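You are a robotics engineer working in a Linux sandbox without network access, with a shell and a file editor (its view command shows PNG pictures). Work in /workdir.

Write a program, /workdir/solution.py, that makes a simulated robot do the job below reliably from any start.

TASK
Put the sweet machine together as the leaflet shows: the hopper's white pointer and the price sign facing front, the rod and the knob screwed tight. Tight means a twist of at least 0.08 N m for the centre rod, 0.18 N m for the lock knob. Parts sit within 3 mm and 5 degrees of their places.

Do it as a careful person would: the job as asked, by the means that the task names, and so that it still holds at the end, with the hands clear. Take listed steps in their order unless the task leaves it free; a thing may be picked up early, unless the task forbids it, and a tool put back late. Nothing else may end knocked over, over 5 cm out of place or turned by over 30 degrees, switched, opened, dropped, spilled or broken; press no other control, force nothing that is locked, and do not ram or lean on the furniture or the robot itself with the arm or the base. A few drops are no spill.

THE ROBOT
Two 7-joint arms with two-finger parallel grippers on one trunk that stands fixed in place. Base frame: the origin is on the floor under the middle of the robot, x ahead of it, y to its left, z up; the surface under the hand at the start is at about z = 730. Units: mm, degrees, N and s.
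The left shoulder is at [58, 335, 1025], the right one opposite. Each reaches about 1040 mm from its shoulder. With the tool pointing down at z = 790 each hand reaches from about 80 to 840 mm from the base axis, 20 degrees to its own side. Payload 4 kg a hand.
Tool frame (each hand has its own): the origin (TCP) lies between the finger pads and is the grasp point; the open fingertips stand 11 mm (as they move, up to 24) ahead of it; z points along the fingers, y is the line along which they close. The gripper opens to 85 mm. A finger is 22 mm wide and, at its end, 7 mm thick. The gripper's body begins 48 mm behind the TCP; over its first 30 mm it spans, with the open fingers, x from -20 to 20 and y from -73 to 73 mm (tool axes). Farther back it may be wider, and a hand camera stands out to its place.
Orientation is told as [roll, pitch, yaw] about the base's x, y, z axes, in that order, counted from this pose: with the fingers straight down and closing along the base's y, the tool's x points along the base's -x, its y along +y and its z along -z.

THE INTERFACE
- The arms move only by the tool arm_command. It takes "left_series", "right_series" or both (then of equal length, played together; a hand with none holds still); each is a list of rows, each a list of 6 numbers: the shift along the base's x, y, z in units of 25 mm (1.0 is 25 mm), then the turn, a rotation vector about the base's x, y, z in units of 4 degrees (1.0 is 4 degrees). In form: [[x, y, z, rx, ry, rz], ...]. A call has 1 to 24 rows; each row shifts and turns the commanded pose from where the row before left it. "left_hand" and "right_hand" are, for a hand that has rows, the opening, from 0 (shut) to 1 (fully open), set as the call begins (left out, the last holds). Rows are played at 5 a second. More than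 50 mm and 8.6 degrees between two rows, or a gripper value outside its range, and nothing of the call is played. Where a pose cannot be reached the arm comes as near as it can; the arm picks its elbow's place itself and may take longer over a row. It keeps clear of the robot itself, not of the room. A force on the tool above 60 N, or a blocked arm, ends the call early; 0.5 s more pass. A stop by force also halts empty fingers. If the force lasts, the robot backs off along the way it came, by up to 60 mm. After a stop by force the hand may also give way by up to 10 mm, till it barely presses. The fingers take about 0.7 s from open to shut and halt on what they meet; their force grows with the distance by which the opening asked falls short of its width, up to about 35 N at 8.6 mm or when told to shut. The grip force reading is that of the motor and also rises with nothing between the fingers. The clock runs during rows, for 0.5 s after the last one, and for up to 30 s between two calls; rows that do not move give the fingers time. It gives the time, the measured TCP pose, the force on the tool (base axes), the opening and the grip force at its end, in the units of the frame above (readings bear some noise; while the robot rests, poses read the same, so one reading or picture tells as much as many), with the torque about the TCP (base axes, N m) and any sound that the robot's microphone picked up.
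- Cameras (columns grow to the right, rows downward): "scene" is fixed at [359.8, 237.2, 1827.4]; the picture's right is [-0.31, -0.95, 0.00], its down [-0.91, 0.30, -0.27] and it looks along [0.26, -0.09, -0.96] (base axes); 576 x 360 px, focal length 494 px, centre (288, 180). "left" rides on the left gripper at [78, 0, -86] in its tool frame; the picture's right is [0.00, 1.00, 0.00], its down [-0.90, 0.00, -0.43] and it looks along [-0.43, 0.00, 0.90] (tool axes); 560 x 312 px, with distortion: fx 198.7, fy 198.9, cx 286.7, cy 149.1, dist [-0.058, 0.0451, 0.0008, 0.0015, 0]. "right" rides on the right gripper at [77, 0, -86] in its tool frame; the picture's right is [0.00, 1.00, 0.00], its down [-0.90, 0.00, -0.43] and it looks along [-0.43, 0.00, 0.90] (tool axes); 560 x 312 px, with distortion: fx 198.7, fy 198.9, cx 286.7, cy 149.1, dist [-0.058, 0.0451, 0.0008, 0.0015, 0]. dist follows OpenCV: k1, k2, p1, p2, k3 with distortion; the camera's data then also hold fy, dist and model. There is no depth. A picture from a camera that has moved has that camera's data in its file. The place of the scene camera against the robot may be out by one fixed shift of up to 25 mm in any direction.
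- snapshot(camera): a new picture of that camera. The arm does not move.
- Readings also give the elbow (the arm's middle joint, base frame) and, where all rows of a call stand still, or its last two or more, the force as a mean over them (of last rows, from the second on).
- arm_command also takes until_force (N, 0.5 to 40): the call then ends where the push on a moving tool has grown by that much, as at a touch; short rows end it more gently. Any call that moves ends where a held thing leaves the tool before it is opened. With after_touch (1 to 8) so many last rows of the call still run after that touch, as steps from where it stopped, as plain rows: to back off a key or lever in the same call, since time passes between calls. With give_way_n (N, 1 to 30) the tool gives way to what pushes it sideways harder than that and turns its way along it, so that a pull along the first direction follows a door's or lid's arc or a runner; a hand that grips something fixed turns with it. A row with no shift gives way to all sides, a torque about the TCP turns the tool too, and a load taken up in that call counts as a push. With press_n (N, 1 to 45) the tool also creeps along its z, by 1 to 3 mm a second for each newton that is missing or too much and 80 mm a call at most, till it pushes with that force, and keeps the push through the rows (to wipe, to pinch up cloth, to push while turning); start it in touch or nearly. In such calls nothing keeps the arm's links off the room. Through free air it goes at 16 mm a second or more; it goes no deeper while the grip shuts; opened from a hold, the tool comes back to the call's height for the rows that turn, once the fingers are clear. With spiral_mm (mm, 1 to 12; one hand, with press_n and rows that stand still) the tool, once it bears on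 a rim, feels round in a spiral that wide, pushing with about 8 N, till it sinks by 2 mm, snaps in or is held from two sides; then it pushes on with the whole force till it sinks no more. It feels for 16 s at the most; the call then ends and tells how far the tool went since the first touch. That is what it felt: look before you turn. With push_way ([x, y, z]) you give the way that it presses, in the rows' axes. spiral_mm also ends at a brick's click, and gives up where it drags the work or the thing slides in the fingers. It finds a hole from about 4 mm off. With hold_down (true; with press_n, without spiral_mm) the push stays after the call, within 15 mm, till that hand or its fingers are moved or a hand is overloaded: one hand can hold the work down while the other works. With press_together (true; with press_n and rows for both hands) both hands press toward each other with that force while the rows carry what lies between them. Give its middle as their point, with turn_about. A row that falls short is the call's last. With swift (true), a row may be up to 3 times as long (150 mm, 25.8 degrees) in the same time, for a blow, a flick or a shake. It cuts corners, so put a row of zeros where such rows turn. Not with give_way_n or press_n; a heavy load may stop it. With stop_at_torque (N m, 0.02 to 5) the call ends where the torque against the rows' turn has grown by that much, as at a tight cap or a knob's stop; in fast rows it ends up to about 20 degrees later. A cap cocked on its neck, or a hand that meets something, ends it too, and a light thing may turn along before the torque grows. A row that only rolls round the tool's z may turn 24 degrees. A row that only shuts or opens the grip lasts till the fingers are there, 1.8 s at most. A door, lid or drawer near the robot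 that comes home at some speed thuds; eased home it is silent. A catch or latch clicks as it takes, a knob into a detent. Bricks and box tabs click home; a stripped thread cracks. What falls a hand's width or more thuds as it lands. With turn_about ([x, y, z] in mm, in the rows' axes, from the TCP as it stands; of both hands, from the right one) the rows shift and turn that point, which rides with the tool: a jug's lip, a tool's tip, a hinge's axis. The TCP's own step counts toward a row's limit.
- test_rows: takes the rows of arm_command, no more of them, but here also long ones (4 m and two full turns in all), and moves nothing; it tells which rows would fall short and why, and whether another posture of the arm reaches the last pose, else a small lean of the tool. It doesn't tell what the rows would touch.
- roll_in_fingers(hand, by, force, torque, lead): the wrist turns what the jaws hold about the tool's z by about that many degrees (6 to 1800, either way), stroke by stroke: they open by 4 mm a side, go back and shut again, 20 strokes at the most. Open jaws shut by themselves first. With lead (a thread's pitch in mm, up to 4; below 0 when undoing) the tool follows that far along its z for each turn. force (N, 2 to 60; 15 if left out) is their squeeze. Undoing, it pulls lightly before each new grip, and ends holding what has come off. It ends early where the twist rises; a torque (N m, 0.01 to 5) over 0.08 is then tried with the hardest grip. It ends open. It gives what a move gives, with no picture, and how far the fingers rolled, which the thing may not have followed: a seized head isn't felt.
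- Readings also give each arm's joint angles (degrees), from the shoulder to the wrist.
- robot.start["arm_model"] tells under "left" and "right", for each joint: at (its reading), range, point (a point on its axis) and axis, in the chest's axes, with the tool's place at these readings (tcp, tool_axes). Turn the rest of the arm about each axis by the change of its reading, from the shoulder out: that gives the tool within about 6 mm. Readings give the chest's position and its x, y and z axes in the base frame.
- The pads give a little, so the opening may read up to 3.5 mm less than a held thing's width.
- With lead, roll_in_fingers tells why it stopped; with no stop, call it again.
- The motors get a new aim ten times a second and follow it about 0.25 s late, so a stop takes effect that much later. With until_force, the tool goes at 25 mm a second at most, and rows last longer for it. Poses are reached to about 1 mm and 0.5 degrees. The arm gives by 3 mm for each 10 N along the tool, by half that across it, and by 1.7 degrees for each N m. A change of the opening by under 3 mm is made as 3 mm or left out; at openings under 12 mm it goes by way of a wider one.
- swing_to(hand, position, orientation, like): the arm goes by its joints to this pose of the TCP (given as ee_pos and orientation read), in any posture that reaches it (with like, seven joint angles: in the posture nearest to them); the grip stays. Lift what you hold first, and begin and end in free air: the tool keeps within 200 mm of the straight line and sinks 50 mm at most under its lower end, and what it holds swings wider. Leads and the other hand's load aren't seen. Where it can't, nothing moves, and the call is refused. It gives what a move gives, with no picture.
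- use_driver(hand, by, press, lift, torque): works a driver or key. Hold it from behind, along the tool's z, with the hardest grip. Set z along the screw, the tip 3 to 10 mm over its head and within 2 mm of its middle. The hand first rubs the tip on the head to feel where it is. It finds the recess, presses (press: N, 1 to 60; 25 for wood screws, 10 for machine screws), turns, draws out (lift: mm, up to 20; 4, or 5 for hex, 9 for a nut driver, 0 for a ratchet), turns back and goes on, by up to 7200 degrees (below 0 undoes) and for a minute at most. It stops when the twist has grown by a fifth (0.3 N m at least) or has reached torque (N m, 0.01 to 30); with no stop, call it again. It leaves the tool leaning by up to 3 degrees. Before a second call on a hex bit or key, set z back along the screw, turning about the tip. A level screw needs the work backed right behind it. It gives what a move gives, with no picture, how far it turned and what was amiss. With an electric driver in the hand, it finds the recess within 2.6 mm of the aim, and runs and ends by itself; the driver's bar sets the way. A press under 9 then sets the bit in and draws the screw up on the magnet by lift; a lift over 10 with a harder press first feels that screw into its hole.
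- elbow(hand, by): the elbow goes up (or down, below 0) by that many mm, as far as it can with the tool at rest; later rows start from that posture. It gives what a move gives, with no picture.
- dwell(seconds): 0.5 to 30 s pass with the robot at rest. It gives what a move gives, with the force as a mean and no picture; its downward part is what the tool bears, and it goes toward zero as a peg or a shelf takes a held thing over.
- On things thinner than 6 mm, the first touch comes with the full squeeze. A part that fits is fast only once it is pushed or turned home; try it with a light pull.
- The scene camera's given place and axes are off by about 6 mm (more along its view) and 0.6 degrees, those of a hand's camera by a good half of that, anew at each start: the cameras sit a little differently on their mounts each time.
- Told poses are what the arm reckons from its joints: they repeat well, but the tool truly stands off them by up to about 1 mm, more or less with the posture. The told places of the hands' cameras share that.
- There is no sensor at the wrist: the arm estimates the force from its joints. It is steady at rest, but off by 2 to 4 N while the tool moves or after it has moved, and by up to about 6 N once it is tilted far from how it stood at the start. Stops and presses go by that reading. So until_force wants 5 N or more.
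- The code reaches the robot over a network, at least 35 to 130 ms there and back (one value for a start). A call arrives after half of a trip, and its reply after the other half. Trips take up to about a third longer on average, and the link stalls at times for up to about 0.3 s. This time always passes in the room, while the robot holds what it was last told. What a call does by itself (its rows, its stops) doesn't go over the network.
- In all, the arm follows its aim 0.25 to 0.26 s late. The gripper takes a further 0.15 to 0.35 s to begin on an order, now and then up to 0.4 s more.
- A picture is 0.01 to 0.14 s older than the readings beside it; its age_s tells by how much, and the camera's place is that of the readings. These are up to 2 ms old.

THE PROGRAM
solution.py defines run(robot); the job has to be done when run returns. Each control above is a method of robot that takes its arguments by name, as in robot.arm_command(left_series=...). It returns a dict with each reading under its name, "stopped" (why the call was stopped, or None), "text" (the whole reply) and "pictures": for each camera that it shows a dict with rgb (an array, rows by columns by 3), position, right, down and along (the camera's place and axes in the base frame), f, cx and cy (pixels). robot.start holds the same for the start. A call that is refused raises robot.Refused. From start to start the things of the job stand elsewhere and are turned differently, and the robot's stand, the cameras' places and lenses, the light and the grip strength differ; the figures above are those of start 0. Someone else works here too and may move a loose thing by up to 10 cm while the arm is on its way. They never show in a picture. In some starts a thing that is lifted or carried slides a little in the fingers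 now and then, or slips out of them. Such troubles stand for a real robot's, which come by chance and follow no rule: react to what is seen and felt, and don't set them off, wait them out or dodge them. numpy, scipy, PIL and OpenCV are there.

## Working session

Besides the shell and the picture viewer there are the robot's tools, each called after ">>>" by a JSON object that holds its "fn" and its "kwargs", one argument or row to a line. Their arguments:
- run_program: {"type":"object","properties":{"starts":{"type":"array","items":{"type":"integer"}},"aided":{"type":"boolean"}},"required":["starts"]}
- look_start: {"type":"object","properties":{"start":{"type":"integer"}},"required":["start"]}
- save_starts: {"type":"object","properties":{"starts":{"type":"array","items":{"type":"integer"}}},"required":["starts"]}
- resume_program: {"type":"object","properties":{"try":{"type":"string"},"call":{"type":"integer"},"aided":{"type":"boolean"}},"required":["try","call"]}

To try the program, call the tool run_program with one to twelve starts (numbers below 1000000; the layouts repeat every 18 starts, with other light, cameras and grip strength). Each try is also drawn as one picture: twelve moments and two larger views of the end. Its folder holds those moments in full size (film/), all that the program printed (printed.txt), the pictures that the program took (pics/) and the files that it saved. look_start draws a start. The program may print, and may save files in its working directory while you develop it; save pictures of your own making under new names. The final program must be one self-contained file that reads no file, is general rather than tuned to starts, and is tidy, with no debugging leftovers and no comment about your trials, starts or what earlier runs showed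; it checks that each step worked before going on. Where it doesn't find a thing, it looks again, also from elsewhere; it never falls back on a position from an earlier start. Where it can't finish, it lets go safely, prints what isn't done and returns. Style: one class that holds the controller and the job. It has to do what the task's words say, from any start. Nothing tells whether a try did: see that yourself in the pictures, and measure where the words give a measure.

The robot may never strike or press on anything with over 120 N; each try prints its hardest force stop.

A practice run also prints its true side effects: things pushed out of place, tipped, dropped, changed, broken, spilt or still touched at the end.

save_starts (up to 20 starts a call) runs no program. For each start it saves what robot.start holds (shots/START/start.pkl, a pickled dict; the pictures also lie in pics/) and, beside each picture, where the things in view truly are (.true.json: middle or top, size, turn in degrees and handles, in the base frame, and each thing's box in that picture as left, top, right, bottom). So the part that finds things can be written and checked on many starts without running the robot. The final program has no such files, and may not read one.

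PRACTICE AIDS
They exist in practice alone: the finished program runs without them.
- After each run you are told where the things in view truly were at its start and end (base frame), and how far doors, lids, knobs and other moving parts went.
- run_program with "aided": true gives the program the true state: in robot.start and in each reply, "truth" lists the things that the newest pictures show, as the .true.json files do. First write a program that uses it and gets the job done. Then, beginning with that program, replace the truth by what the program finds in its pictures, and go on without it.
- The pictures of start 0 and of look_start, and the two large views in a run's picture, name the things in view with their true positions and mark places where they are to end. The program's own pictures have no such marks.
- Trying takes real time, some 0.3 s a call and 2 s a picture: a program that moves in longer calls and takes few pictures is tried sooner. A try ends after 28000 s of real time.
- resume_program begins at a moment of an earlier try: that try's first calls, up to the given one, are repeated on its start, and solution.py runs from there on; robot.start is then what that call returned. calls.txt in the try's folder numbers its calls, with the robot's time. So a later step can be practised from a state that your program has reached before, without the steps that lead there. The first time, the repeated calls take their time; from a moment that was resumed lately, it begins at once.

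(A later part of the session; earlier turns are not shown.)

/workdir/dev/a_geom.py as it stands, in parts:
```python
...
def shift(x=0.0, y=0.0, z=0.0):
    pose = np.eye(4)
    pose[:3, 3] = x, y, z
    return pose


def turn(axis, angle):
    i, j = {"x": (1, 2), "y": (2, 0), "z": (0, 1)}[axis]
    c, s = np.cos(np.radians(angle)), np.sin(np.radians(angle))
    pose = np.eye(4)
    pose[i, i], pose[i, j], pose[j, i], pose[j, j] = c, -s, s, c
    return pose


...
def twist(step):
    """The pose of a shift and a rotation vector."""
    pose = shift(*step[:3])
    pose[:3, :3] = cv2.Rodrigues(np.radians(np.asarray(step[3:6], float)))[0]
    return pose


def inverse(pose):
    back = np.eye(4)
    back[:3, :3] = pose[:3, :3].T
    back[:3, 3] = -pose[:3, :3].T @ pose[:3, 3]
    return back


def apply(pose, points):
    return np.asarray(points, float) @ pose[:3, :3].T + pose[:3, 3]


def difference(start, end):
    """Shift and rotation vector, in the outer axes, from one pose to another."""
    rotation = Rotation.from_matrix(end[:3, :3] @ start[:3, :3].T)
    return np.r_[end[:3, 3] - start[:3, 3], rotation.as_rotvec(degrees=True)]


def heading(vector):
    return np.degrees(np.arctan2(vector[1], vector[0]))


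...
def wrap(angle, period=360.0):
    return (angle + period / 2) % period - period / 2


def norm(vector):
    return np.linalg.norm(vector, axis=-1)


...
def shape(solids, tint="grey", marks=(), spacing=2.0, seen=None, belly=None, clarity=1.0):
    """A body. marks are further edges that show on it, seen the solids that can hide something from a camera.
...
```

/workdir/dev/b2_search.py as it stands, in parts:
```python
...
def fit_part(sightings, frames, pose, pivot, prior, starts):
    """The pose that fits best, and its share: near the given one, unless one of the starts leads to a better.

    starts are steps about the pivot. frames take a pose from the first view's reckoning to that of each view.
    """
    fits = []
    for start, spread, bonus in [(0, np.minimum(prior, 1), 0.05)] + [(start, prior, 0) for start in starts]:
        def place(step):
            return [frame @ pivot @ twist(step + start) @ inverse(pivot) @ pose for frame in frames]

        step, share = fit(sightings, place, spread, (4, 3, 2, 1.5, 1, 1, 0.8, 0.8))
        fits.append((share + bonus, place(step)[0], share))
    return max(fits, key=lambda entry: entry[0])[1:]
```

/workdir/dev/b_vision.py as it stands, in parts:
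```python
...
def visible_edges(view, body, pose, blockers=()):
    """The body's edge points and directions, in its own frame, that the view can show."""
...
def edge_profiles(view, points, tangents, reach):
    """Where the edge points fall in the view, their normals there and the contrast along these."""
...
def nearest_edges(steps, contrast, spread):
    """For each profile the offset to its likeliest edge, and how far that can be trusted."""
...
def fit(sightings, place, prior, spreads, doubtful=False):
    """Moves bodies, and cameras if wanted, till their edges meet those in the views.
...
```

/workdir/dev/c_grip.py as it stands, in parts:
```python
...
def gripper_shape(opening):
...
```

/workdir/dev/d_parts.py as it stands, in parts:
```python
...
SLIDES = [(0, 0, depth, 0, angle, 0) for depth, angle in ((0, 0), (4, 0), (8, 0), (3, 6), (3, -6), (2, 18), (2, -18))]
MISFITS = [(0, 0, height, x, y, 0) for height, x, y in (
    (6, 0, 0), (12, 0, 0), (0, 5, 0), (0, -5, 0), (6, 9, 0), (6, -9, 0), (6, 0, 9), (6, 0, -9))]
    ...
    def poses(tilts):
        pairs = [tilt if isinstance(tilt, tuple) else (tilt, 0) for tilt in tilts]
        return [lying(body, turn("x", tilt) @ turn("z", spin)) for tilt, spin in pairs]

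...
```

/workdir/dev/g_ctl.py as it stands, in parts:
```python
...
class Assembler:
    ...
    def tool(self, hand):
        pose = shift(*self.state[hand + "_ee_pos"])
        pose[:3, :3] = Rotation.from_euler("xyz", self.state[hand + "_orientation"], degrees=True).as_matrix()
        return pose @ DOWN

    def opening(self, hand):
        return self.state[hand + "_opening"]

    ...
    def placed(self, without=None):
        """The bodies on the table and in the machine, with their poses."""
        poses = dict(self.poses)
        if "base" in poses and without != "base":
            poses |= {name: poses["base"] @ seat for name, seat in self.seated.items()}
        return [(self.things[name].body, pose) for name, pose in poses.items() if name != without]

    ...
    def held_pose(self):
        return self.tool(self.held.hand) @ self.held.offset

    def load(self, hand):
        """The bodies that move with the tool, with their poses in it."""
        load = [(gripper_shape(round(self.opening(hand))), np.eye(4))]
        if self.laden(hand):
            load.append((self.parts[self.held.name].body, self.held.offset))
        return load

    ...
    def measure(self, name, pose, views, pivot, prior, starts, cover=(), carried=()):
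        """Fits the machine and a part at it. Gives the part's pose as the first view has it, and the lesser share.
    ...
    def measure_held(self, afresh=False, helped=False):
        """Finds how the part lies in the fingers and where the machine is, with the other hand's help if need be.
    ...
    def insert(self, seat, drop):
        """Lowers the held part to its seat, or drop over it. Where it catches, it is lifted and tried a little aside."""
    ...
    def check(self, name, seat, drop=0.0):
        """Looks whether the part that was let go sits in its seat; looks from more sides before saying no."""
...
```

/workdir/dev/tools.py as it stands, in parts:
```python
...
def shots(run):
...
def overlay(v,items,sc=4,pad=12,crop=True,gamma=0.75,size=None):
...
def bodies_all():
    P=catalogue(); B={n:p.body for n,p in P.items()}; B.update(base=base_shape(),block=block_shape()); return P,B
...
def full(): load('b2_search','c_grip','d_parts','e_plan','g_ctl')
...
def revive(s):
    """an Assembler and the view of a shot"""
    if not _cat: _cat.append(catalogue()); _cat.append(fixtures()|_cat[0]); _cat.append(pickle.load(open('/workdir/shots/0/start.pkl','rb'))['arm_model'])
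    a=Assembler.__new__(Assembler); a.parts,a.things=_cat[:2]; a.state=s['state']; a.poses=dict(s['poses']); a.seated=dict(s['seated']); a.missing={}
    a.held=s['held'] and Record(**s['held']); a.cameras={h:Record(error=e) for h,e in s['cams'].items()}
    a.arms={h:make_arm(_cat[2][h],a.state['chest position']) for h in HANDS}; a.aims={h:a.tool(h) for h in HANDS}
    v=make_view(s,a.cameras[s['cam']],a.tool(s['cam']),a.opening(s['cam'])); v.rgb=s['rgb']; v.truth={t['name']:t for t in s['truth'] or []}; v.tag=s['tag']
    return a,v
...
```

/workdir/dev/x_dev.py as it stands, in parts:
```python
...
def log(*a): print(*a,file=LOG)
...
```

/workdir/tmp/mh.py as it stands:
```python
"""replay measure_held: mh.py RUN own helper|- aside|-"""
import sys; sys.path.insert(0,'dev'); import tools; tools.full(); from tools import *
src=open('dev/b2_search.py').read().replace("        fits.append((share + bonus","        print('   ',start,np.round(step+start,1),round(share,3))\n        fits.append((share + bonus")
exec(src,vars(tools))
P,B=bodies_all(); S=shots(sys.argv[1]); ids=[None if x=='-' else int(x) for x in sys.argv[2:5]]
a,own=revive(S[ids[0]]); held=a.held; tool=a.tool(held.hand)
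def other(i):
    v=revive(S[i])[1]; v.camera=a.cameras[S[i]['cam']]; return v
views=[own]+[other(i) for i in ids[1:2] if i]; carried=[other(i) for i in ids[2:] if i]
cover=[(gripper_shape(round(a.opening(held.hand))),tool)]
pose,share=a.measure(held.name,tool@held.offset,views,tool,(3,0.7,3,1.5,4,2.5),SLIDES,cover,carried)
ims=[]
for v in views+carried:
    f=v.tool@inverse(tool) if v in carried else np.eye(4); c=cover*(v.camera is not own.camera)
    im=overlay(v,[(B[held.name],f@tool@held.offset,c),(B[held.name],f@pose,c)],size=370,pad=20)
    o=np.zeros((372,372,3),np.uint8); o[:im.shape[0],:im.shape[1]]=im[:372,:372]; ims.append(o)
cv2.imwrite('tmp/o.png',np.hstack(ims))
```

View /workdir/tmp/o.png

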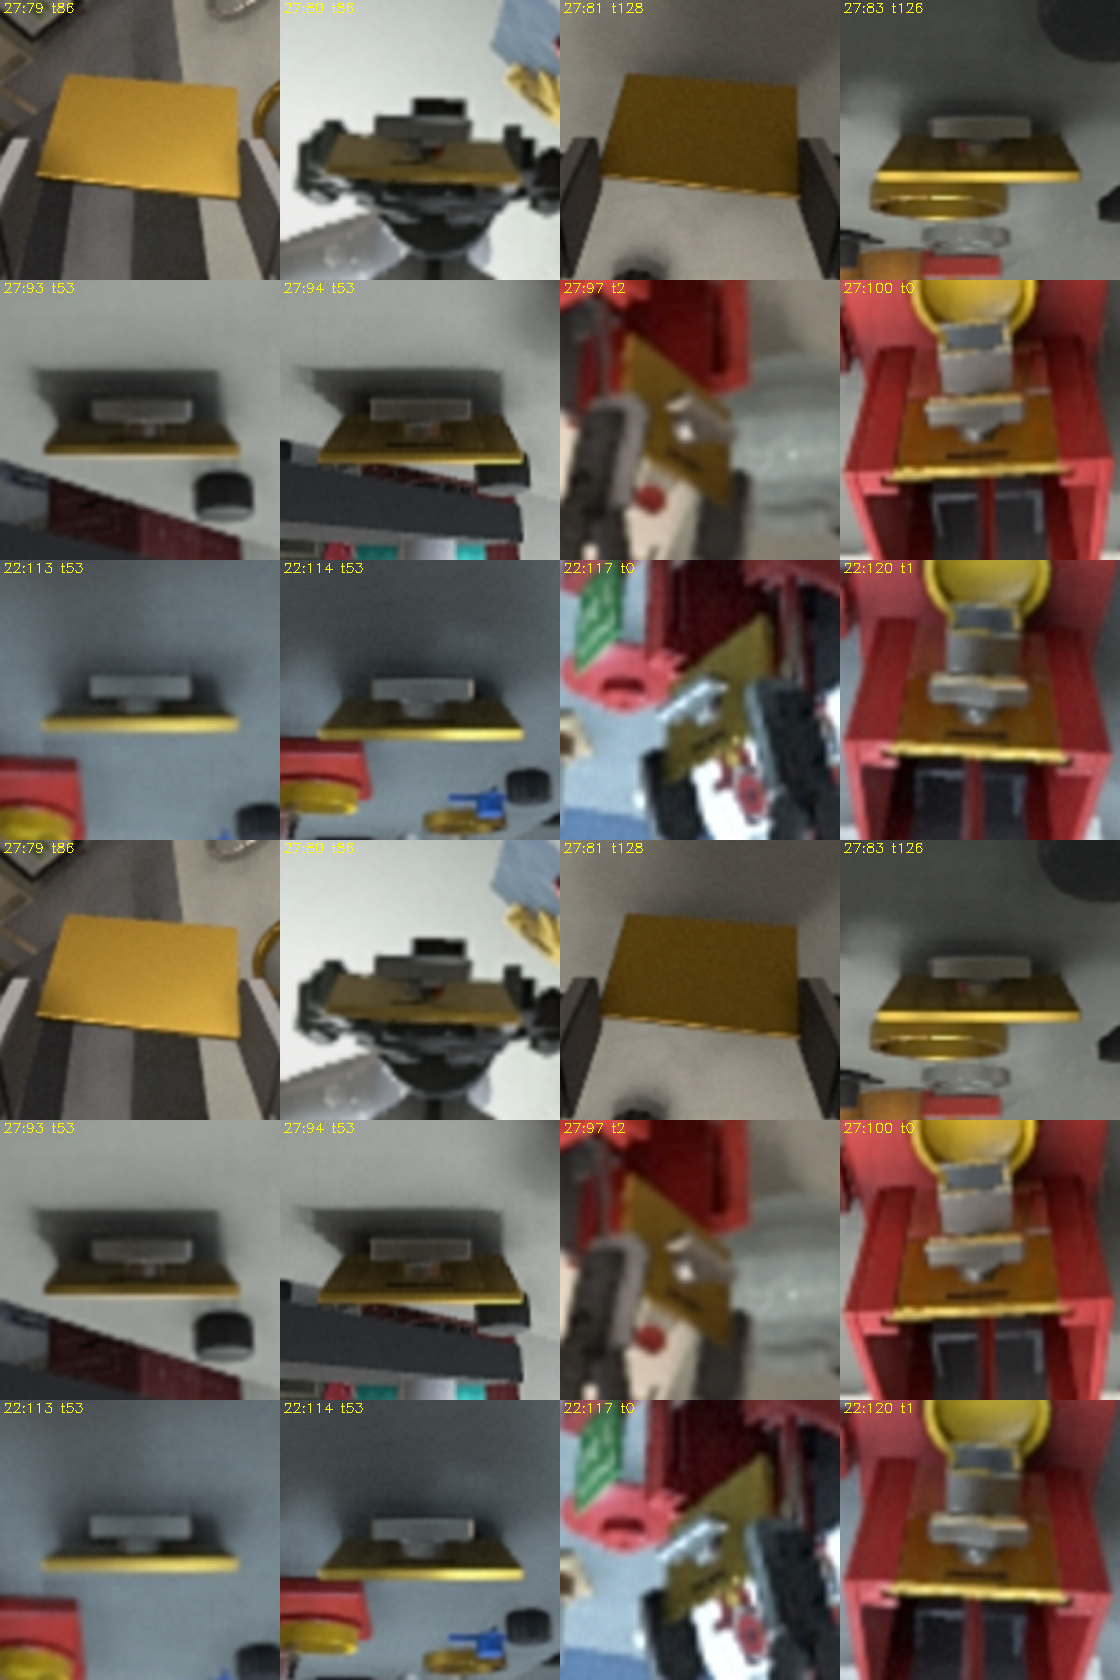

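```bash
cd /workdir; export OMP_NUM_THREADS=1; sed -i 's/if v in carried else/if any(v is c for c in carried) else/' tmp/mh.py; python tmp/mh.py 024_start38 120 121 119 >/dev/null && echo ok
```

```text
ok
```

View /workdir/tmp/o.png

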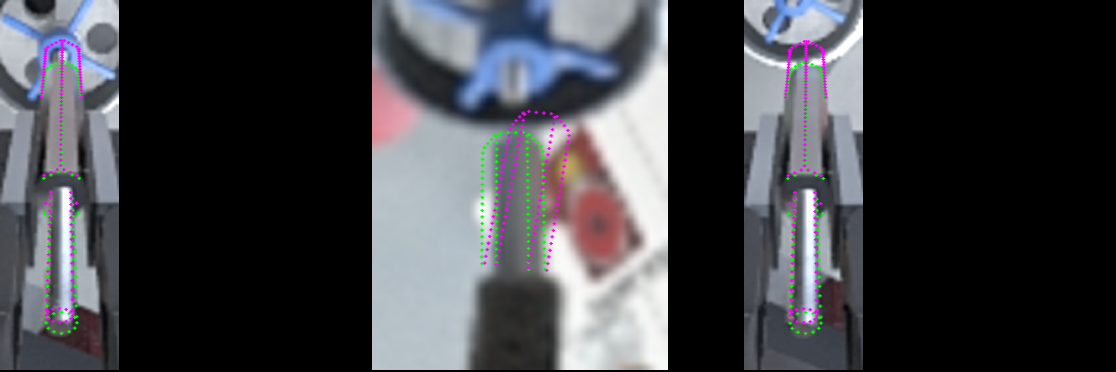

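```bash
cd /workdir; export OMP_NUM_THREADS=1; cat > tmp/sl.py <<'E'
import sys,glob,re,numpy as np
n=0
for d in sorted(glob.glob('/workdir/runs/0[12]*')):
    if int(d[14:17])<17: continue
    try: L=open(d+'/log.txt').read().split('\n')
    except: continue
    first=False
    for l in L:
        if l.startswith('PLAN'): first=True
        m=re.match(r'  MEASURE (.*?) (0\.\d+) step (\[.*?\]) err (\[.*?\]) dyaw (\S+) tilt (\d+)/(\d+)',l)
        if m and first:
            first=False; n+=1; s=np.array(eval(m[3])); e=np.array(eval(m[4]))
            if np.abs(s[:3]).max()>2.5 or np.abs(s[3:]).max()>3 or np.abs(e).max()>2.6:
                print(d[14:].replace('_start',':').ljust(9),m[1][:9].ljust(9),m[2],str(s.tolist()).replace(' ',''),'err',str(e.tolist()).replace(' ',''),m[5],m[6]+'/'+m[7],'BAD' if np.abs(e).max()>2.6 or abs(int(m[6])-int(m[7]))>2 else '')
print(n)
E
python tmp/sl.py
```

```text
017:0     globe     0.27 [-1.1,-0.2,-5.8,-1.2,5.2,-0.3] err [1.0,-1.1,6.9] -0 6/3 BAD
017:0     globe     0.26 [-0.4,-0.3,-5.3,-1.4,4.6,-0.4] err [1.0,-1.1,6.6] 0 5/3 BAD
017:0     globe     0.26 [-1.3,-0.3,-5.2,-1.7,5.6,-0.4] err [0.2,-1.3,6.0] -0 7/3 BAD
017:0     globe     0.26 [-1.4,-0.5,-4.3,-0.9,6.7,-0.3] err [-0.6,-1.8,4.7] -0 7/4 BAD
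017:0     globe     0.36 [-1.1,0.1,-1.8,0.2,7.1,0.1] err [-0.2,-0.6,1.3] 0 7/7 
017:2     chute pla 0.78 [0.5,0.2,2.7,-0.0,1.5,0.2] err [-0.1,2.3,1.3] -0 1/1 
017:2     price sig 0.77 [-3.0,-0.6,6.7,0.6,-0.5,0.4] err [1.0,2.6,1.0] -1 1/1 
017:2     coin plat 0.64 [-2.1,0.1,2.8,-0.4,2.1,-0.7] err [-0.7,2.1,-0.5] 0 2/1 
017:4     globe     0.37 [-0.9,0.5,2.6,1.9,1.0,0.8] err [0.0,0.8,-1.4] -0 2/2 
018:0     stirrer   0.73 [-2.1,0.3,0.3,-0.1,4.7,0.7] err [-0.8,-0.1,-0.7] -1 5/0 BAD
018:3     coin box  0.69 [0.1,-0.0,0.2,0.0,4.0,0.0] err [0.4,-0.2,2.5] -0 4/4 
018:3     price sig 0.73 [0.6,-0.4,0.8,-0.4,0.0,-0.1] err [0.0,-0.9,3.5] 0 0/0 BAD
018:9     price sig 0.70 [-0.2,0.4,4.0,1.3,8.3,-0.3] err [-0.9,4.3,-3.9] -0 8/0 BAD
019:5     coin box  0.64 [-1.1,-0.1,-0.0,0.2,4.6,0.0] err [-0.5,0.6,2.2] -0 5/4 
019:5     coin plat 0.58 [-0.7,-0.1,4.5,0.1,-3.4,-0.1] err [0.4,-0.3,0.0] 1 3/5 
019:9     coin plat 0.63 [-1.6,-0.5,5.5,0.9,-3.6,-0.4] err [0.9,-0.6,-0.1] 0 4/5 
021:12001 centre ro 0.48 [-2.7,0.4,3.2,0.6,0.7,-0.5] err [-1.4,1.1,-3.5] 0 1/0 BAD
021:12001 globe     0.48 [-0.4,0.1,5.8,-0.1,2.8,-0.0] err [-2.1,0.5,-2.1] 0 3/2 
023:21    coin plat 0.72 [1.0,-0.3,3.6,-0.1,-6.5,-0.3] err [0.5,-1.2,1.3] 1 7/1 BAD
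023:21    small rin 0.58 [-1.0,1.2,1.8,2.4,-2.5,4.5] err [0.3,-0.1,-0.7] -0 5/7 
023:21    lock knob 0.71 [5.3,0.2,-2.2,-0.3,-8.2,-0.2] err [2.0,0.6,2.5] 0 8/1 BAD
023:23    coin box  0.53 [7.1,-0.1,0.2,0.3,-9.8,1.3] err [11.3,1.1,-6.5] -1 9/29 BAD
023:23    chute pla 0.58 [2.6,-0.4,4.0,-0.3,0.7,-0.1] err [-0.1,-0.4,2.8] 0 1/1 BAD
023:24    coin plat 0.70 [0.4,-0.5,6.3,1.6,-2.5,0.1] err [0.1,-0.1,0.7] 2 3/5 
023:24    hopper    0.76 [-0.8,0.7,-0.1,0.9,3.2,-0.1] err [-0.8,-0.1,0.5] 0 3/4 
024:22    price sig 0.78 [-0.1,-0.4,7.2,0.6,0.7,1.8] err [1.1,-0.5,0.3] -2 1/0 
024:23    coin plat 0.67 [2.5,-0.5,0.6,1.1,-13.0,1.1] err [1.5,-0.7,1.7] -1 13/7 BAD
024:26    chute pla 0.73 [0.1,0.4,4.5,-3.8,-1.5,2.2] err [0.2,-0.8,0.8] -4 4/6 
024:27    price sig 0.75 [1.3,0.1,9.2,0.4,-3.4,0.6] err [1.3,-2.5,-9.1] -1 3/0 BAD
024:28    price sig 0.70 [-1.6,-0.1,0.6,1.1,-18.7,0.1] err [-2.1,-13.9,2.5] 0 19/0 BAD
024:38    centre ro 0.51 [-4.3,-0.2,7.1,-0.4,9.2,-0.3] err [-1.1,-1.1,-7.4] 0 9/0 BAD
281
```

```bash
cd /workdir; export OMP_NUM_THREADS=1; cat > tmp/mc.py <<'E'
"""replay check: mc.py RUN name ids..."""
import sys; sys.path.insert(0,'dev'); import tools; tools.full(); from tools import *
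src=open('dev/b2_search.py').read().replace("        fits.append((share + bonus","        print('   ',start,np.round(step+start,1),round(share,3))\n        fits.append((share + bonus")
exec(src,vars(tools))
P,B=bodies_all(); S=shots(sys.argv[1]); name=sys.argv[2]; ids=list(map(int,sys.argv[3:]))
a,own=revive(S[ids[0]]); a.poses.pop(name,None)
views=[revive(S[i])[1] for i in ids]
for v,i in zip(views,ids): v.camera=a.cameras[S[i]['cam']]
e=a.poses['base']@P[name].seat
pose,share=a.measure(name,e,views,e,(1,1,2,2,2,2),MISFITS)
ims=[]
for v in views:
    im=overlay(v,[(B[name],e,a.placed(name)),(B[name],pose,a.placed(name))],size=370,pad=20)
    o=np.zeros((372,372,3),np.uint8); o[:im.shape[0],:im.shape[1]]=im[:372,:372]; ims.append(o)
cv2.imwrite('tmp/o.png',np.hstack(ims))
E
python tmp/mc.py 024_start27 "price sign" 65 66
```

```text
    0 [-0.5 -0.3 -0.  -0.  -0.2  0.1] 0.705
    (0, 0, 6, 0, 0, 0) [-0.2 -0.1  2.8  0.2 -0.1  0.2] 0.693
    (0, 0, 12, 0, 0, 0) [-0.1  0.1  6.9  0.4 -0.1  0.3] 0.649
    (0, 0, 0, 5, 0, 0) [-0.4  0.8 -2.1  1.  -0.7  0.6] 0.697
    (0, 0, 0, -5, 0, 0) [-0.3 -0.7  0.6 -0.5 -0.5  0.1] 0.679
    (0, 0, 6, 9, 0, 0) [ 0.1  0.5  6.   7.4 -0.  -0. ] 0.411
    (0, 0, 6, -9, 0, 0) [-0.6 -1.   1.5 -4.7 -0.6 -2.9] 0.393
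    (0, 0, 6, 0, 9, 0) [-0.8  0.2  3.7  0.4  8.3  0.3] 0.692
    (0, 0, 6, 0, -9, 0) [ 0.3 -0.1  2.4  0.2 -8.2  0.2] 0.638
```

View /workdir/tmp/o.png

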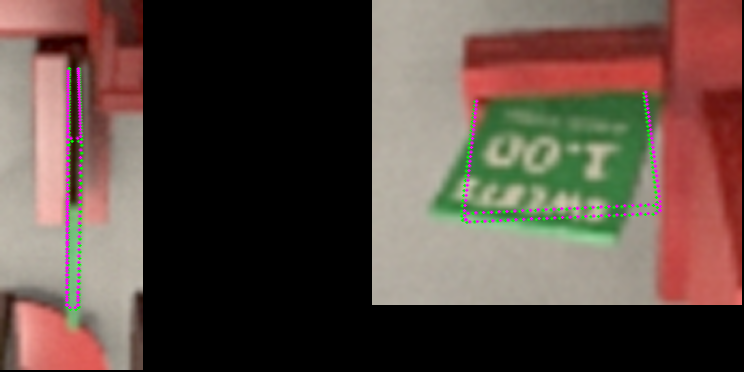

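```bash
cd /workdir; export OMP_NUM_THREADS=1; for d in runs/0*; do n=$(ls $d/shots*.pkl 2>/dev/null | wc -l); [ $n -gt 0 ] && echo -n "$(basename $d):$n "; done; echo; df -h /workdir | tail -1; cat > tmp/reg.py <<'E'
"""regression of measure_held (h) and check (c) on saved shots: reg.py MODE RUNGLOB..."""
import sys,glob,os; sys.path.insert(0,'dev'); import tools; tools.full(); from tools import *
P,B=bodies_all(); mode=sys.argv[1]; res=[]
for d in sorted(x for g in sys.argv[2:] for x in glob.glob('runs/'+g)):
    run=os.path.basename(d); S=shots(run); T={}
    tag=lambda i: S[i]['tag'] if 0<=i<len(S) else ''
    for i,s in enumerate(S):
        T.update({t['name']:t for t in s['truth'] or []})
        def V(k,a):
            v=revive(S[k])[1]; v.camera=a.cameras[S[k]['cam']]; return v
        if mode=='h' and tag(i).startswith('measure_held') and tag(i-1).startswith('look_aside'):
            a,own=revive(s); name=a.held.name; 
            if os.environ.get('ONLY') and name not in os.environ['ONLY']: continue
            if name not in {t['name'] for t in s['truth'] or []}: continue
            a.held.grasp=Record(pose=inverse(a.held.offset))
            helper=[V(i+1,a)] if tag(i+1).startswith('look_from<measure_held') else []
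            a.look_aside=lambda h:V(i-1,a); a.look=lambda h:own; a.look_from=lambda *x,**k:list(helper); a.mind_badge=lambda *x:None
            before=a.held.offset; note=''
            try: a.measure_held(True,P[name].slim)
            except Trouble as e: note=str(e)
            pose=a.held_pose(); t=T[name]
            if 'sweet machine base' not in T: continue
            err=apply(pose,B[name].middle)-t['centre']; tilt=np.degrees(np.arccos(np.clip(pose[2,2],-1,1))); dy=wrap(heading(pose[:2,0])-t['yaw'],max(P[name].period,1e-3)) if P[name].period>1 else 0
            bad=np.abs(err).max()>2.6 or abs(tilt-t['tilt'])>3 or abs(dy)>2.5
            res.append((norm(err),abs(tilt-t['tilt']),bad))
            if bad or note: print(run[:3],run[9:],i,name[:9],'H'*len(helper),'step',np.round(difference(np.eye(4),a.held.offset@inverse(before)),1),'err',np.round(err,1),f"{dy:.0f} {tilt:.0f}/{t['tilt']}",note,flush=True)
        if mode=='c' and tag(i).startswith('check<') and tag(i+1).startswith('look_from<check'):
            a,own=revive(s); name=next((n for n in P if tag(i).endswith(n)),None)
            if 'recheck' in tag(i) or name is None or (os.environ.get('ONLY') and name not in os.environ['ONLY']): continue
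            more=[]; k=i+1
            while tag(k).startswith('look_from<check'): more.append(V(k,a)); k+=1
            count=len(more); T.update({t['name']:t for t in S[i+1]['truth'] or []}); a.working=s['cam']; a.missing={name:None}; a.poses.pop(name,None)
            a.look=lambda h:own; calls=[]
            def lf(*x,**k): calls.append(1); return [more.pop(0)] if more else []
            a.look_from=lf; ok=True
            b=T['sweet machine base']; Bp=shift(*b['centre'])@turn('z',b['yaw'])@shift(-30.7,25.4,-75); t=T[name]
            off=apply(inverse(Bp@P[name].seat),t['centre'])-B[name].middle
            seat=P[name].seat@turn('z',min(P[name].turns,key=lambda x:abs(wrap(t['yaw']-b['yaw']-x))))
            try: a.check(name,seat)
            except Trouble as e: ok=False
            good=norm(off)<3.2 and t['tilt']<5; res.append((len(calls)>1,not ok,ok!=good))
            if ok!=good or len(calls)>1: print(run[:3],run[9:],i,name[:9],'views',count,'asked',len(calls),'ok',ok,'true',np.round(off,1),t['tilt'],flush=True)
print(len(res),np.mean(res,0),np.sum(res,0))
E
(time python tmp/reg.py h "023*" "024*" > tmp/a.txt 2>&1) 2>&1 | grep real & (time python tmp/reg.py c "023*" "024*" > tmp/b.txt 2>&1) 2>&1 | grep real; wait; cat tmp/a.txt tmp/b.txt
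```

```text
016_start0:1 016_start13:1 016_start3:1 016_start4:1 016_start8:1 016_start9:1 018_start1:1 021_start10000:4 021_start11009:2 021_start11014:2 021_start12001:3 021_start12008:2 021_start13010:7 023_start20:4 023_start21:4 023_start22:1 023_start23:3 023_start24:4 023_start25:3 024_start22:6 024_start23:4 024_start26:3 024_start27:5 024_start28:3 024_start38:4 
/dev/vda        252G  3.8G   78G   5% /
real	2m6.704s
real	2m41.479s
023 20 73 coin plat H step [-0.1 -0.3  0.6  0.1 -0.4  0.3] err [-0.7  1.3 -0.7] -180 0/179 
023 21 92 coin plat H step [ 1.  -0.3  3.6 -0.1 -6.5 -0.3] err [ 0.5 -0.2  1.3] 1 7/1 
023 21 172 lock knob  step [  6.9   0.1  -1.5  -0.1 -16.8   0.1] err [ 1.  -0.2  2.2] 0 17/1 it has swung round in the fingers
023 23 51 coin box  step [ 7.1 -0.1  0.2  0.3 -9.8  1.3] err [11.3  1.1 -6.5] -1 9/29 
023 23 85 chute pla H step [  5.2  -0.3   2.5  -0.2 -31.2   0.4] err [10.1  0.1 -0. ] -0 31/1 it has swung round in the fingers
023 25 51 chute pla H step [  3.7  -0.2  -2.7   0.2 -26.2   0.4] err [ 8.4 -0.9 -0.7] -0 26/2 it has swung round in the fingers
024 23 88 coin plat H step [  2.5  -0.5   0.6   1.1 -13.    1.1] err [ 1.5 -0.7  1.7] -1 13/7 
024 26 49 chute pla H step [ 1.7  0.6  1.8 -3.  -1.   1.7] err [-0.2 -0.7  0.7] -4 3/6 
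024 26 53 chute pla H step [-0.2 -0.2  0.1 -0.8  0.1 -0.3] err [-0.1 -0.2  0.4] -4 1/3 
024 26 57 chute pla H step [-0.1 -0.1  0.1 -0.5  0.5 -0.6] err [-0.2 -0.1  0.5] -3 1/2 
024 26 70 chute pla H step [ 0.1  0.4  4.5 -3.8 -1.5  2.2] err [ 0.2 -0.8  0.8] -4 4/6 
024 27 63 price sig  step [ 1.3  0.1  9.2  0.4 -3.4  0.6] err [ 1.3 -2.5 -9.1] -1 3/0 
024 28 63 price sig  step [ -1.6  -0.1   0.6   1.1 -18.7   0.1] err [ -2.1 -13.9   2.5] 0 19/0 it has swung round in the fingers
024 38 120 centre ro H step [-4.3 -0.2  7.1 -0.4  9.2 -0.3] err [-1.1 -1.1 -7.4] 0 9/0 
134 [1.39 2.88 0.1 ] [186.22 385.8   14.  ]
023 20 77 coin plat views 4 asked 4 ok False true [0.9 0.5 0. ] 179
023 24 66 price sig views 4 asked 4 ok True true [ 0.3 -0.5  0. ] 0
023 25 62 price sig views 4 asked 4 ok True true [0.1 1.4 0. ] 1
024 23 77 price sig views 4 asked 4 ok True true [ 0.8 -0.4  0. ] 0
024 23 91 coin plat views 4 asked 4 ok False true [  13.3 -103.6  -63. ] 90
024 27 65 price sig views 4 asked 4 ok False true [ 2.8 -0.6  5. ] 15
024 38 83 coin plat views 4 asked 4 ok True true [-0.1 -0.5  0. ] 1
123 [0.06 0.02 0.  ] [7 3 0]
```

```bash
cd /workdir; export OMP_NUM_THREADS=1; for a in "023_start21 172 - 171" "023_start23 51 - 50" "023_start23 85 86 84" "023_start25 51 52 50" "024_start23 88 89 87"; do echo $a; python tmp/mh.py $a | sed -E 's/^ +(0|\(.*\)) //; s/ +/ /g' | tr '\n' ';'; echo; cp tmp/o.png "tmp/m_${a%% *}_$(echo $a | cut -d' ' -f2).png"; done; python - <<'E'
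import cv2,numpy as np,glob
ims=[cv2.imread(f) for f in ['/workdir/tmp/m_023_start23_51.png','/workdir/tmp/m_023_start23_85.png','/workdir/tmp/m_023_start21_172.png']]
cv2.imwrite('/workdir/tmp/o.png',np.vstack([np.pad(a,((0,0),(0,1116-a.shape[1]),(0,0))) for a in ims]))
E
rm tmp/m_0*
```

```text
023_start21 172 - 171
[ 0.2 0.2 0.1 -0.4 -0.2 -0.1] 0.595;[ 5. 0.2 -2.3 -0.5 -7.2 -0.4] 0.698;[ 4.6 0.1 -2. -0.5 -6.9 -0.4] 0.699;[ 4.1 0.1 -1.6 -0.5 -6.4 -0.4] 0.691;[ 4.1 0.1 -1.9 -0.6 -5.8 -0.5] 0.697;[ 5.3 0.2 -2.2 -0.3 -8.2 -0.2] 0.708;[ 5.8 0.2 -6.3 -0.1 4.6 0.2] 0.433;[ 6.9 0.1 -1.5 -0.1 -16.8 0.1] 0.751;
023_start23 51 - 50
[ 1.8 -0.4 0.2 0.5 -0.9 0.7] 0.314;[ 3.7 -0.1 -1.7 0.3 -1.1 1.9] 0.35;[ 5.3 -0.1 1.2 0.1 -1.4 1.3] 0.408;[-0.9 -0. 9.3 -0.3 3.3 1.4] 0.432;[ 3.7 -0.1 2.7 -0. 5. 1.6] 0.427;[ 7.1 -0.1 0.2 0.3 -9.8 1.3] 0.53;[ 1. 0.1 5.4 -0.2 14.4 1.6] 0.374;[ 5.2 -0.2 -0.7 0.5 -20.9 1. ] 0.517;
023_start23 85 86 84
[ 2.6 -0.4 4. -0.3 0.7 -0.1] 0.582;[ 1.4 -0.4 5.9 -0.4 2.4 -0. ] 0.615;[ 1.2 -0.5 6.3 -0.5 2.2 0.1] 0.625;[ 1.1 -0.5 6.7 -0.6 2.2 0.1] 0.624;[ 1.2 -0.5 6.3 -0.5 2.4 0. ] 0.624;[ 1.6 -0.4 5.8 -1.4 -0.7 -0.5] 0.582;[ 0.9 -0.3 6. -0. 4. -0.3] 0.591;[ 5.2 -0.3 2.5 -0.2 -31.2 0.4] 0.661;
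023_start25 51 52 50
[-0.3 -0.2 0.1 -0.2 1.7 0.2] 0.667;[-0.6 -0.2 0.4 -0.2 2.2 0.2] 0.674;[-0.7 -0.2 0.6 -0.3 2.3 0.2] 0.674;[-1. -0.3 1. -0.5 2.2 0.3] 0.669;[-0.8 -0.2 0.6 -0.3 2.4 0.2] 0.673;[-0.6 -0.2 0.5 -0.3 2.1 0.2] 0.673;[-2.4 -0.5 3.1 0.4 12.3 1.5] 0.488;[ 3.7 -0.2 -2.7 0.2 -26.2 0.4] 0.724;
024_start23 88 89 87
[ 0.2 -0.6 2.6 0. -3.7 -0.2] 0.549;[ 0.5 -0.6 2.7 0.1 -5.8 0.2] 0.616;[ 0.3 -0.6 3. 0.1 -5.6 0.2] 0.616;[-0.8 -0.6 4.2 -0. -2.6 0.3] 0.52;[-1.1 -0.6 4.3 -0. -2.1 -0.1] 0.517;[ 0.5 -0.6 2.7 0.1 -6.1 0.3] 0.614;[-3.9 -0.2 6.2 -1.7 19.1 -1.9] 0.401;[ 2.5 -0.5 0.6 1.1 -13. 1.1] 0.668;
```

View /workdir/tmp/o.png

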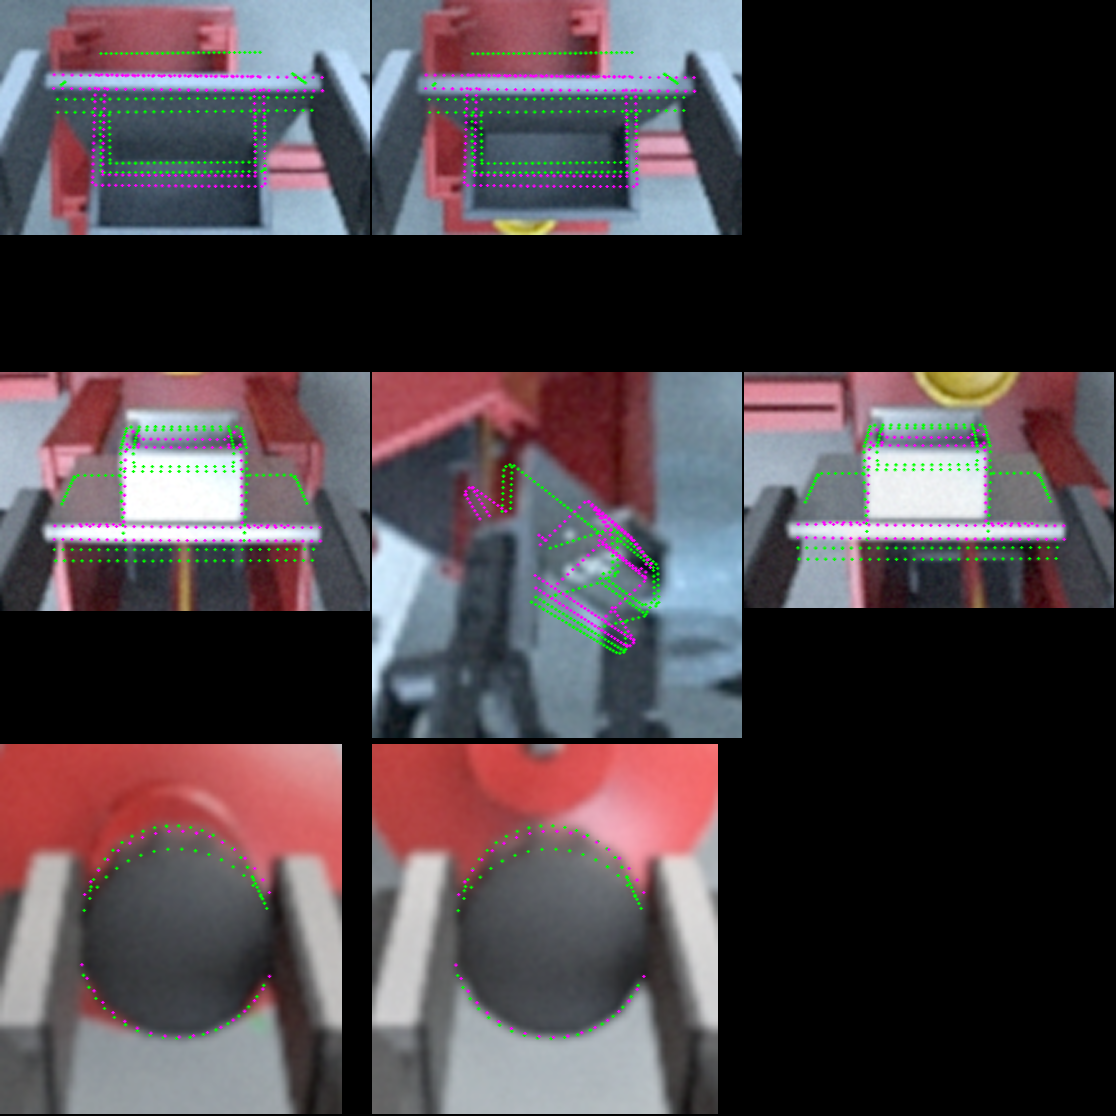

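```bash
cd /workdir; export OMP_NUM_THREADS=1; cat > tmp/hyp.py <<'E'
"""cache hypotheses: hyp.py out RUNGLOB..."""
import sys,glob,os; sys.path.insert(0,'dev'); import tools; tools.full(); from tools import *
P,B=bodies_all(); out=[]; cur={}
def tally(view,body,pose,blockers):
    pts,tan=visible_edges(view,body,pose,blockers)
    if not len(pts): return 0.,0.
    _,_,steps,contrast,length=edge_profiles(view,apply(pose,pts),tan@pose[:3,:3].T,2)
    length=np.minimum(length,1); return float(nearest_edges(steps,contrast,0.8)[1]@length),float(length.sum())
def fit_part(sightings, frames, pose, pivot, prior, starts):
    H=[]
    for start, spread in [(0, np.minimum(prior, 1))] + [(start, prior) for start in starts]:
        def place(step): return [frame @ pivot @ twist(step + start) @ inverse(pivot) @ pose for frame in frames]
        step, share = fit(sightings, place, spread, (4, 3, 2, 1.5, 1, 1, 0.8, 0.8))
        H.append(dict(step=step+start,share=share,pose=place(step)[0],tally=np.array([tally(v,b,p,bl) for (v,b,bl),p in zip(sightings,place(step))])))
    cur['H']=H; return H[0]['pose'],H[0]['share']
tools.fit_part=fit_part
for d in sorted(x for g in sys.argv[2:] for x in glob.glob('runs/'+g)):
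    run=os.path.basename(d); S=shots(run); T={}
    tag=lambda i: S[i]['tag'] if 0<=i<len(S) else ''
    for i,s in enumerate(S):
        T.update({t['name']:t for t in s['truth'] or []})
        def V(k,a):
            v=revive(S[k])[1]; v.camera=a.cameras[S[k]['cam']]; return v
        try:
          if tag(i).startswith('measure_held'):
            a,own=revive(s); name=a.held.name; tool=a.tool(a.held.hand)
            if name not in {t['name'] for t in s['truth'] or []}: continue
            views=[own]+([V(i+1,a)] if tag(i+1).startswith('look_from<measure_held') else []); carried=[V(i-1,a)] if tag(i-1).startswith('look_aside') else []
            if not carried and P[name].slim: continue
            a.measure(name,tool@a.held.offset,views,tool,(3,0.7,3,1.5,4,2.5),SLIDES+[(0,0,2,0,30,0),(0,0,2,0,-30,0)],[(gripper_shape(round(a.opening(a.held.hand))),tool)],carried); kind='h' if carried else 'e'
          elif tag(i).startswith('check<') and tag(i+1).startswith('look_from<check') and 'recheck' not in tag(i):
            a,own=revive(s); name=next(n for n in P if tag(i).endswith(n)); a.poses.pop(name,None); T.update({t['name']:t for t in S[i+1]['truth'] or []})
            e=a.poses['base']@P[name].seat@turn('z',min(P[name].turns,key=lambda x:abs(wrap(T[name]['yaw']-T['sweet machine base']['yaw']-x))))
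            views=[own,V(i+1,a)]
            a.measure(name,e,views,e,(1,1,2,2,2,2),MISFITS+[(0,0,5,0,16,0),(0,0,5,0,-16,0)]); kind='c'
          else: continue
        except Trouble: continue
        t=T[name]
        for h in cur['H']:
            p=h['pose']; h['err']=apply(p,B[name].middle)-t['centre']; h['tilt']=np.degrees(np.arccos(np.clip(p[2,2],-1,1)))
            h['dyaw']=wrap(heading(p[:2,0])-t['yaw'],P[name].period) if P[name].period>1 else 0
        out.append(dict(id=f'{run[:3]}:{run[9:]}:{i}',name=name,kind=kind,H=cur['H'],tilt=t['tilt'],n=len(views)))
pickle.dump(out,open(sys.argv[1],'wb'))
E
(python tmp/hyp.py tmp/hyp1.pkl "023*" "021_start1[012]*" 2>&1 | tail -3) & (time python tmp/hyp.py tmp/hyp2.pkl "024*" "021_start13*" 2>&1 | tail -3) 2>&1 | grep -v -E "^$|user|sys"; wait
```

```text
real	4m5.100s
```

```bash
cd /workdir; export OMP_NUM_THREADS=1; cat > tmp/tune.py <<'E'
import pickle,numpy as np,itertools,sys
np.set_printoptions(suppress=True,precision=1,linewidth=200)
D=pickle.load(open('tmp/hyp1.pkl','rb'))+pickle.load(open('tmp/hyp2.pkl','rb'))
def loss(c,h): return np.hypot(np.linalg.norm(h['err']),0.5*np.hypot(h['tilt']-c['tilt'],h['dyaw'] if abs(h['dyaw'])<90 else 0))
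def pick(c,chance,bonus,pen,cap,sat,last=99):
    H=c['H'][:last]; T=np.array([h['tally'] for h in H]); ref=T[:,:,1].max(0); w=1/(ref+sat)
    if chance is None: v=np.array([h['share'] for h in H])
    else: v=((T[:,:,0]-chance*T[:,:,1])*w).sum(1)/max((ref*w).sum(),1e-9)
    dev=np.array([abs(h['step'][0])+np.linalg.norm(h['step'][3:]) for h in H])
    v=v-np.minimum(pen*dev,cap); v[0]+=bonus; return H[int(np.argmax(v))]
if __name__=='__main__':
  for kind in 'hec':
    C=[c for c in D if c['kind']==kind and c['tilt']<40]
    def ev(*a):
        L=np.array([loss(c,pick(c,*a)) for c in C]); return round(L.mean(),3),int((L>3).sum()),int((L>5).sum())
    print(kind,len(C),'oracle',np.mean([min(loss(c,h) for h in c['H']) for c in C]).round(2),'now',ev(None,0.05,0,0,40,8 if kind!='c' else 9))
    R=sorted((ev(*a),a) for a in itertools.product((0,0.2,0.35,0.5),(0.0,0.025,0.05),(0,0.005,0.01,0.02),(0.1,0.2),(40,400)))
    for r in R[:6]: print('  ',r)
E
python tmp/tune.py
```

```text
h 140 oracle 1.0 now (np.float64(1.755), 11, 7)
   ((np.float64(1.189), 3, 1), (0, 0.05, 0.01, 0.2, 40))
   ((np.float64(1.195), 3, 1), (0.2, 0.05, 0.01, 0.1, 40))
   ((np.float64(1.195), 3, 1), (0.2, 0.05, 0.02, 0.2, 40))
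   ((np.float64(1.195), 3, 1), (0.35, 0.05, 0.01, 0.1, 40))
   ((np.float64(1.195), 3, 1), (0.5, 0.05, 0.01, 0.1, 40))
   ((np.float64(1.198), 3, 1), (0, 0.05, 0.02, 0.2, 40))
e 112 oracle 1.01 now (np.float64(1.159), 0, 0)
   ((np.float64(1.147), 0, 0), (0, 0.025, 0.005, 0.1, 40))
   ((np.float64(1.147), 0, 0), (0, 0.025, 0.005, 0.1, 400))
   ((np.float64(1.147), 0, 0), (0, 0.025, 0.005, 0.2, 40))
   ((np.float64(1.147), 0, 0), (0, 0.025, 0.005, 0.2, 400))
   ((np.float64(1.15), 0, 0), (0.5, 0.05, 0, 0.1, 40))
   ((np.float64(1.15), 0, 0), (0.5, 0.05, 0, 0.1, 400))
c 128 oracle 1.04 now (np.float64(1.175), 3, 1)
   ((np.float64(1.128), 1, 1), (0, 0.05, 0.02, 0.1, 40))
   ((np.float64(1.128), 1, 1), (0, 0.05, 0.02, 0.1, 400))
   ((np.float64(1.128), 1, 1), (0, 0.05, 0.02, 0.2, 40))
   ((np.float64(1.128), 1, 1), (0, 0.05, 0.02, 0.2, 400))
   ((np.float64(1.128), 1, 1), (0.2, 0.05, 0.02, 0.1, 40))
   ((np.float64(1.128), 1, 1), (0.2, 0.05, 0.02, 0.1, 400))
```

```bash
cd /workdir; export OMP_NUM_THREADS=1; cat > tmp/tune2.py <<'E'
import sys; sys.path.insert(0,'tmp'); from tune import *
for a in [(0.2,0.05,0.01,0.15,40)]:
  for c in D:
    h=pick(c,*a)
    if loss(c,h)>2.6 and c['tilt']<40:
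        print(c['kind'],c['id'],c['name'],c['n'],h['step'],'err',h['err'],round(h['tilt']),c['tilt'],round(h['dyaw']),'best',round(min(loss(c,x) for x in c['H']),1))
        if loss(c,h)>5:
            for x in c['H']: print('      ',x['step'],round(x['share'],2),x['tally'].ravel().round(),round(loss(c,x),1))
E
python tmp/tune2.py
```

```text
h 021:12001:78 globe 1 [-0.4  0.1  5.8 -0.1  2.8 -0. ] err [-2.1  0.5 -2.1] 3 2 0 best 2.5
h 023:23:51 coin box 1 [ 7.1 -0.1  0.2  0.3 -9.8  1.3] err [11.3  1.1 -6.5] 9 29 -1 best 4.4
       [ 1.8 -0.4  0.2  0.5 -0.9  0.7] 0.31 [ 39. 130.  44. 130.] 22.6
       [ 3.7 -0.1 -1.7  0.3 -1.1  1.9] 0.35 [ 56. 133.  37. 133.] 21.8
       [ 5.3 -0.1  1.2  0.1 -1.4  1.3] 0.41 [ 60. 132.  48. 132.] 24.3
       [-0.9 -0.   9.3 -0.3  3.3  1.4] 0.43 [ 55. 121.  51. 121.] 30.6
       [ 3.7 -0.1  2.7 -0.   5.   1.6] 0.43 [ 59. 126.  52. 127.] 27.5
       [ 7.1 -0.1  0.2  0.3 -9.8  1.3] 0.53 [ 74. 143.  77. 143.] 16.6
       [ 1.   0.1  5.4 -0.2 14.4  1.6] 0.37 [ 48. 125.  49. 126.] 33.2
       [  5.2  -0.2  -0.7   0.5 -20.9   1. ] 0.52 [ 70. 143.  78. 143.] 5.5
       [ 2.2  0.4  2.3 -1.3 31.2  0.7] 0.39 [40. 97. 36. 97.] 42.4
       [  3.9  -0.1  -0.7   0.5 -26.1   1. ] 0.37 [ 58. 134.  41. 135.] 4.4
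c 023:25:62 price sign 2 [-0.4 -0.9 -3.2 -1.7 -0.5 -0.3] err [-1.4  0.2 -3. ] 2 1 0 best 1.5
c 024:23:77 price sign 2 [-0.2  0.1 -4.1  0.8  0.2 -0.1] err [-0.   0.5 -2.9] 1 0 0 best 0.7
h 024:26:49 chute plate 2 [ 1.7  0.6  1.8 -3.  -1.   1.7] err [-0.2 -0.7  0.7] 3 6 -4 best 2.1
h 024:26:70 chute plate 2 [ 0.4  1.   3.6 -2.6 -0.9  2.2] err [ 0.3 -1.6  1.3] 3 6 -4 best 2.1
c 024:27:65 price sign 2 [-0.5 -0.3 -0.  -0.  -0.2  0.1] err [ 0.5  2.7 -5.2] 0 15 0 best 4.2
       [-0.5 -0.3 -0.  -0.  -0.2  0.1] 0.71 [49. 56. 18. 38.] 9.4
       [-0.2 -0.1  2.8  0.2 -0.1  0.2] 0.69 [46. 51. 17. 40.] 8.1
       [-0.1  0.1  6.9  0.4 -0.1  0.3] 0.65 [46. 52. 14. 41.] 7.9
       [-0.4  0.8 -2.1  1.  -0.7  0.6] 0.7 [41. 47. 18. 38.] 10.5
       [-0.3 -0.7  0.6 -0.5 -0.5  0.1] 0.68 [42. 49. 18. 39.] 8.9
       [ 0.1  0.5  6.   7.4 -0.  -0. ] 0.41 [18. 53. 20. 39.] 5.0
       [-0.6 -1.   1.5 -4.7 -0.6 -2.9] 0.39 [19. 51. 16. 40.] 7.6
       [-0.8  0.2  3.7  0.4  8.3  0.3] 0.69 [48. 54. 23. 48.] 4.2
       [ 0.3 -0.1  2.4  0.2 -8.2  0.2] 0.64 [34. 39. 21. 48.] 7.7
       [-0.4  0.4  1.7  0.6 14.4  0.7] 0.69 [52. 61. 22. 47.] 7.0
       [  0.2  -0.    3.5   0.3 -16.9   0.2] 0.6 [34. 39. 19. 49.] 11.4
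```

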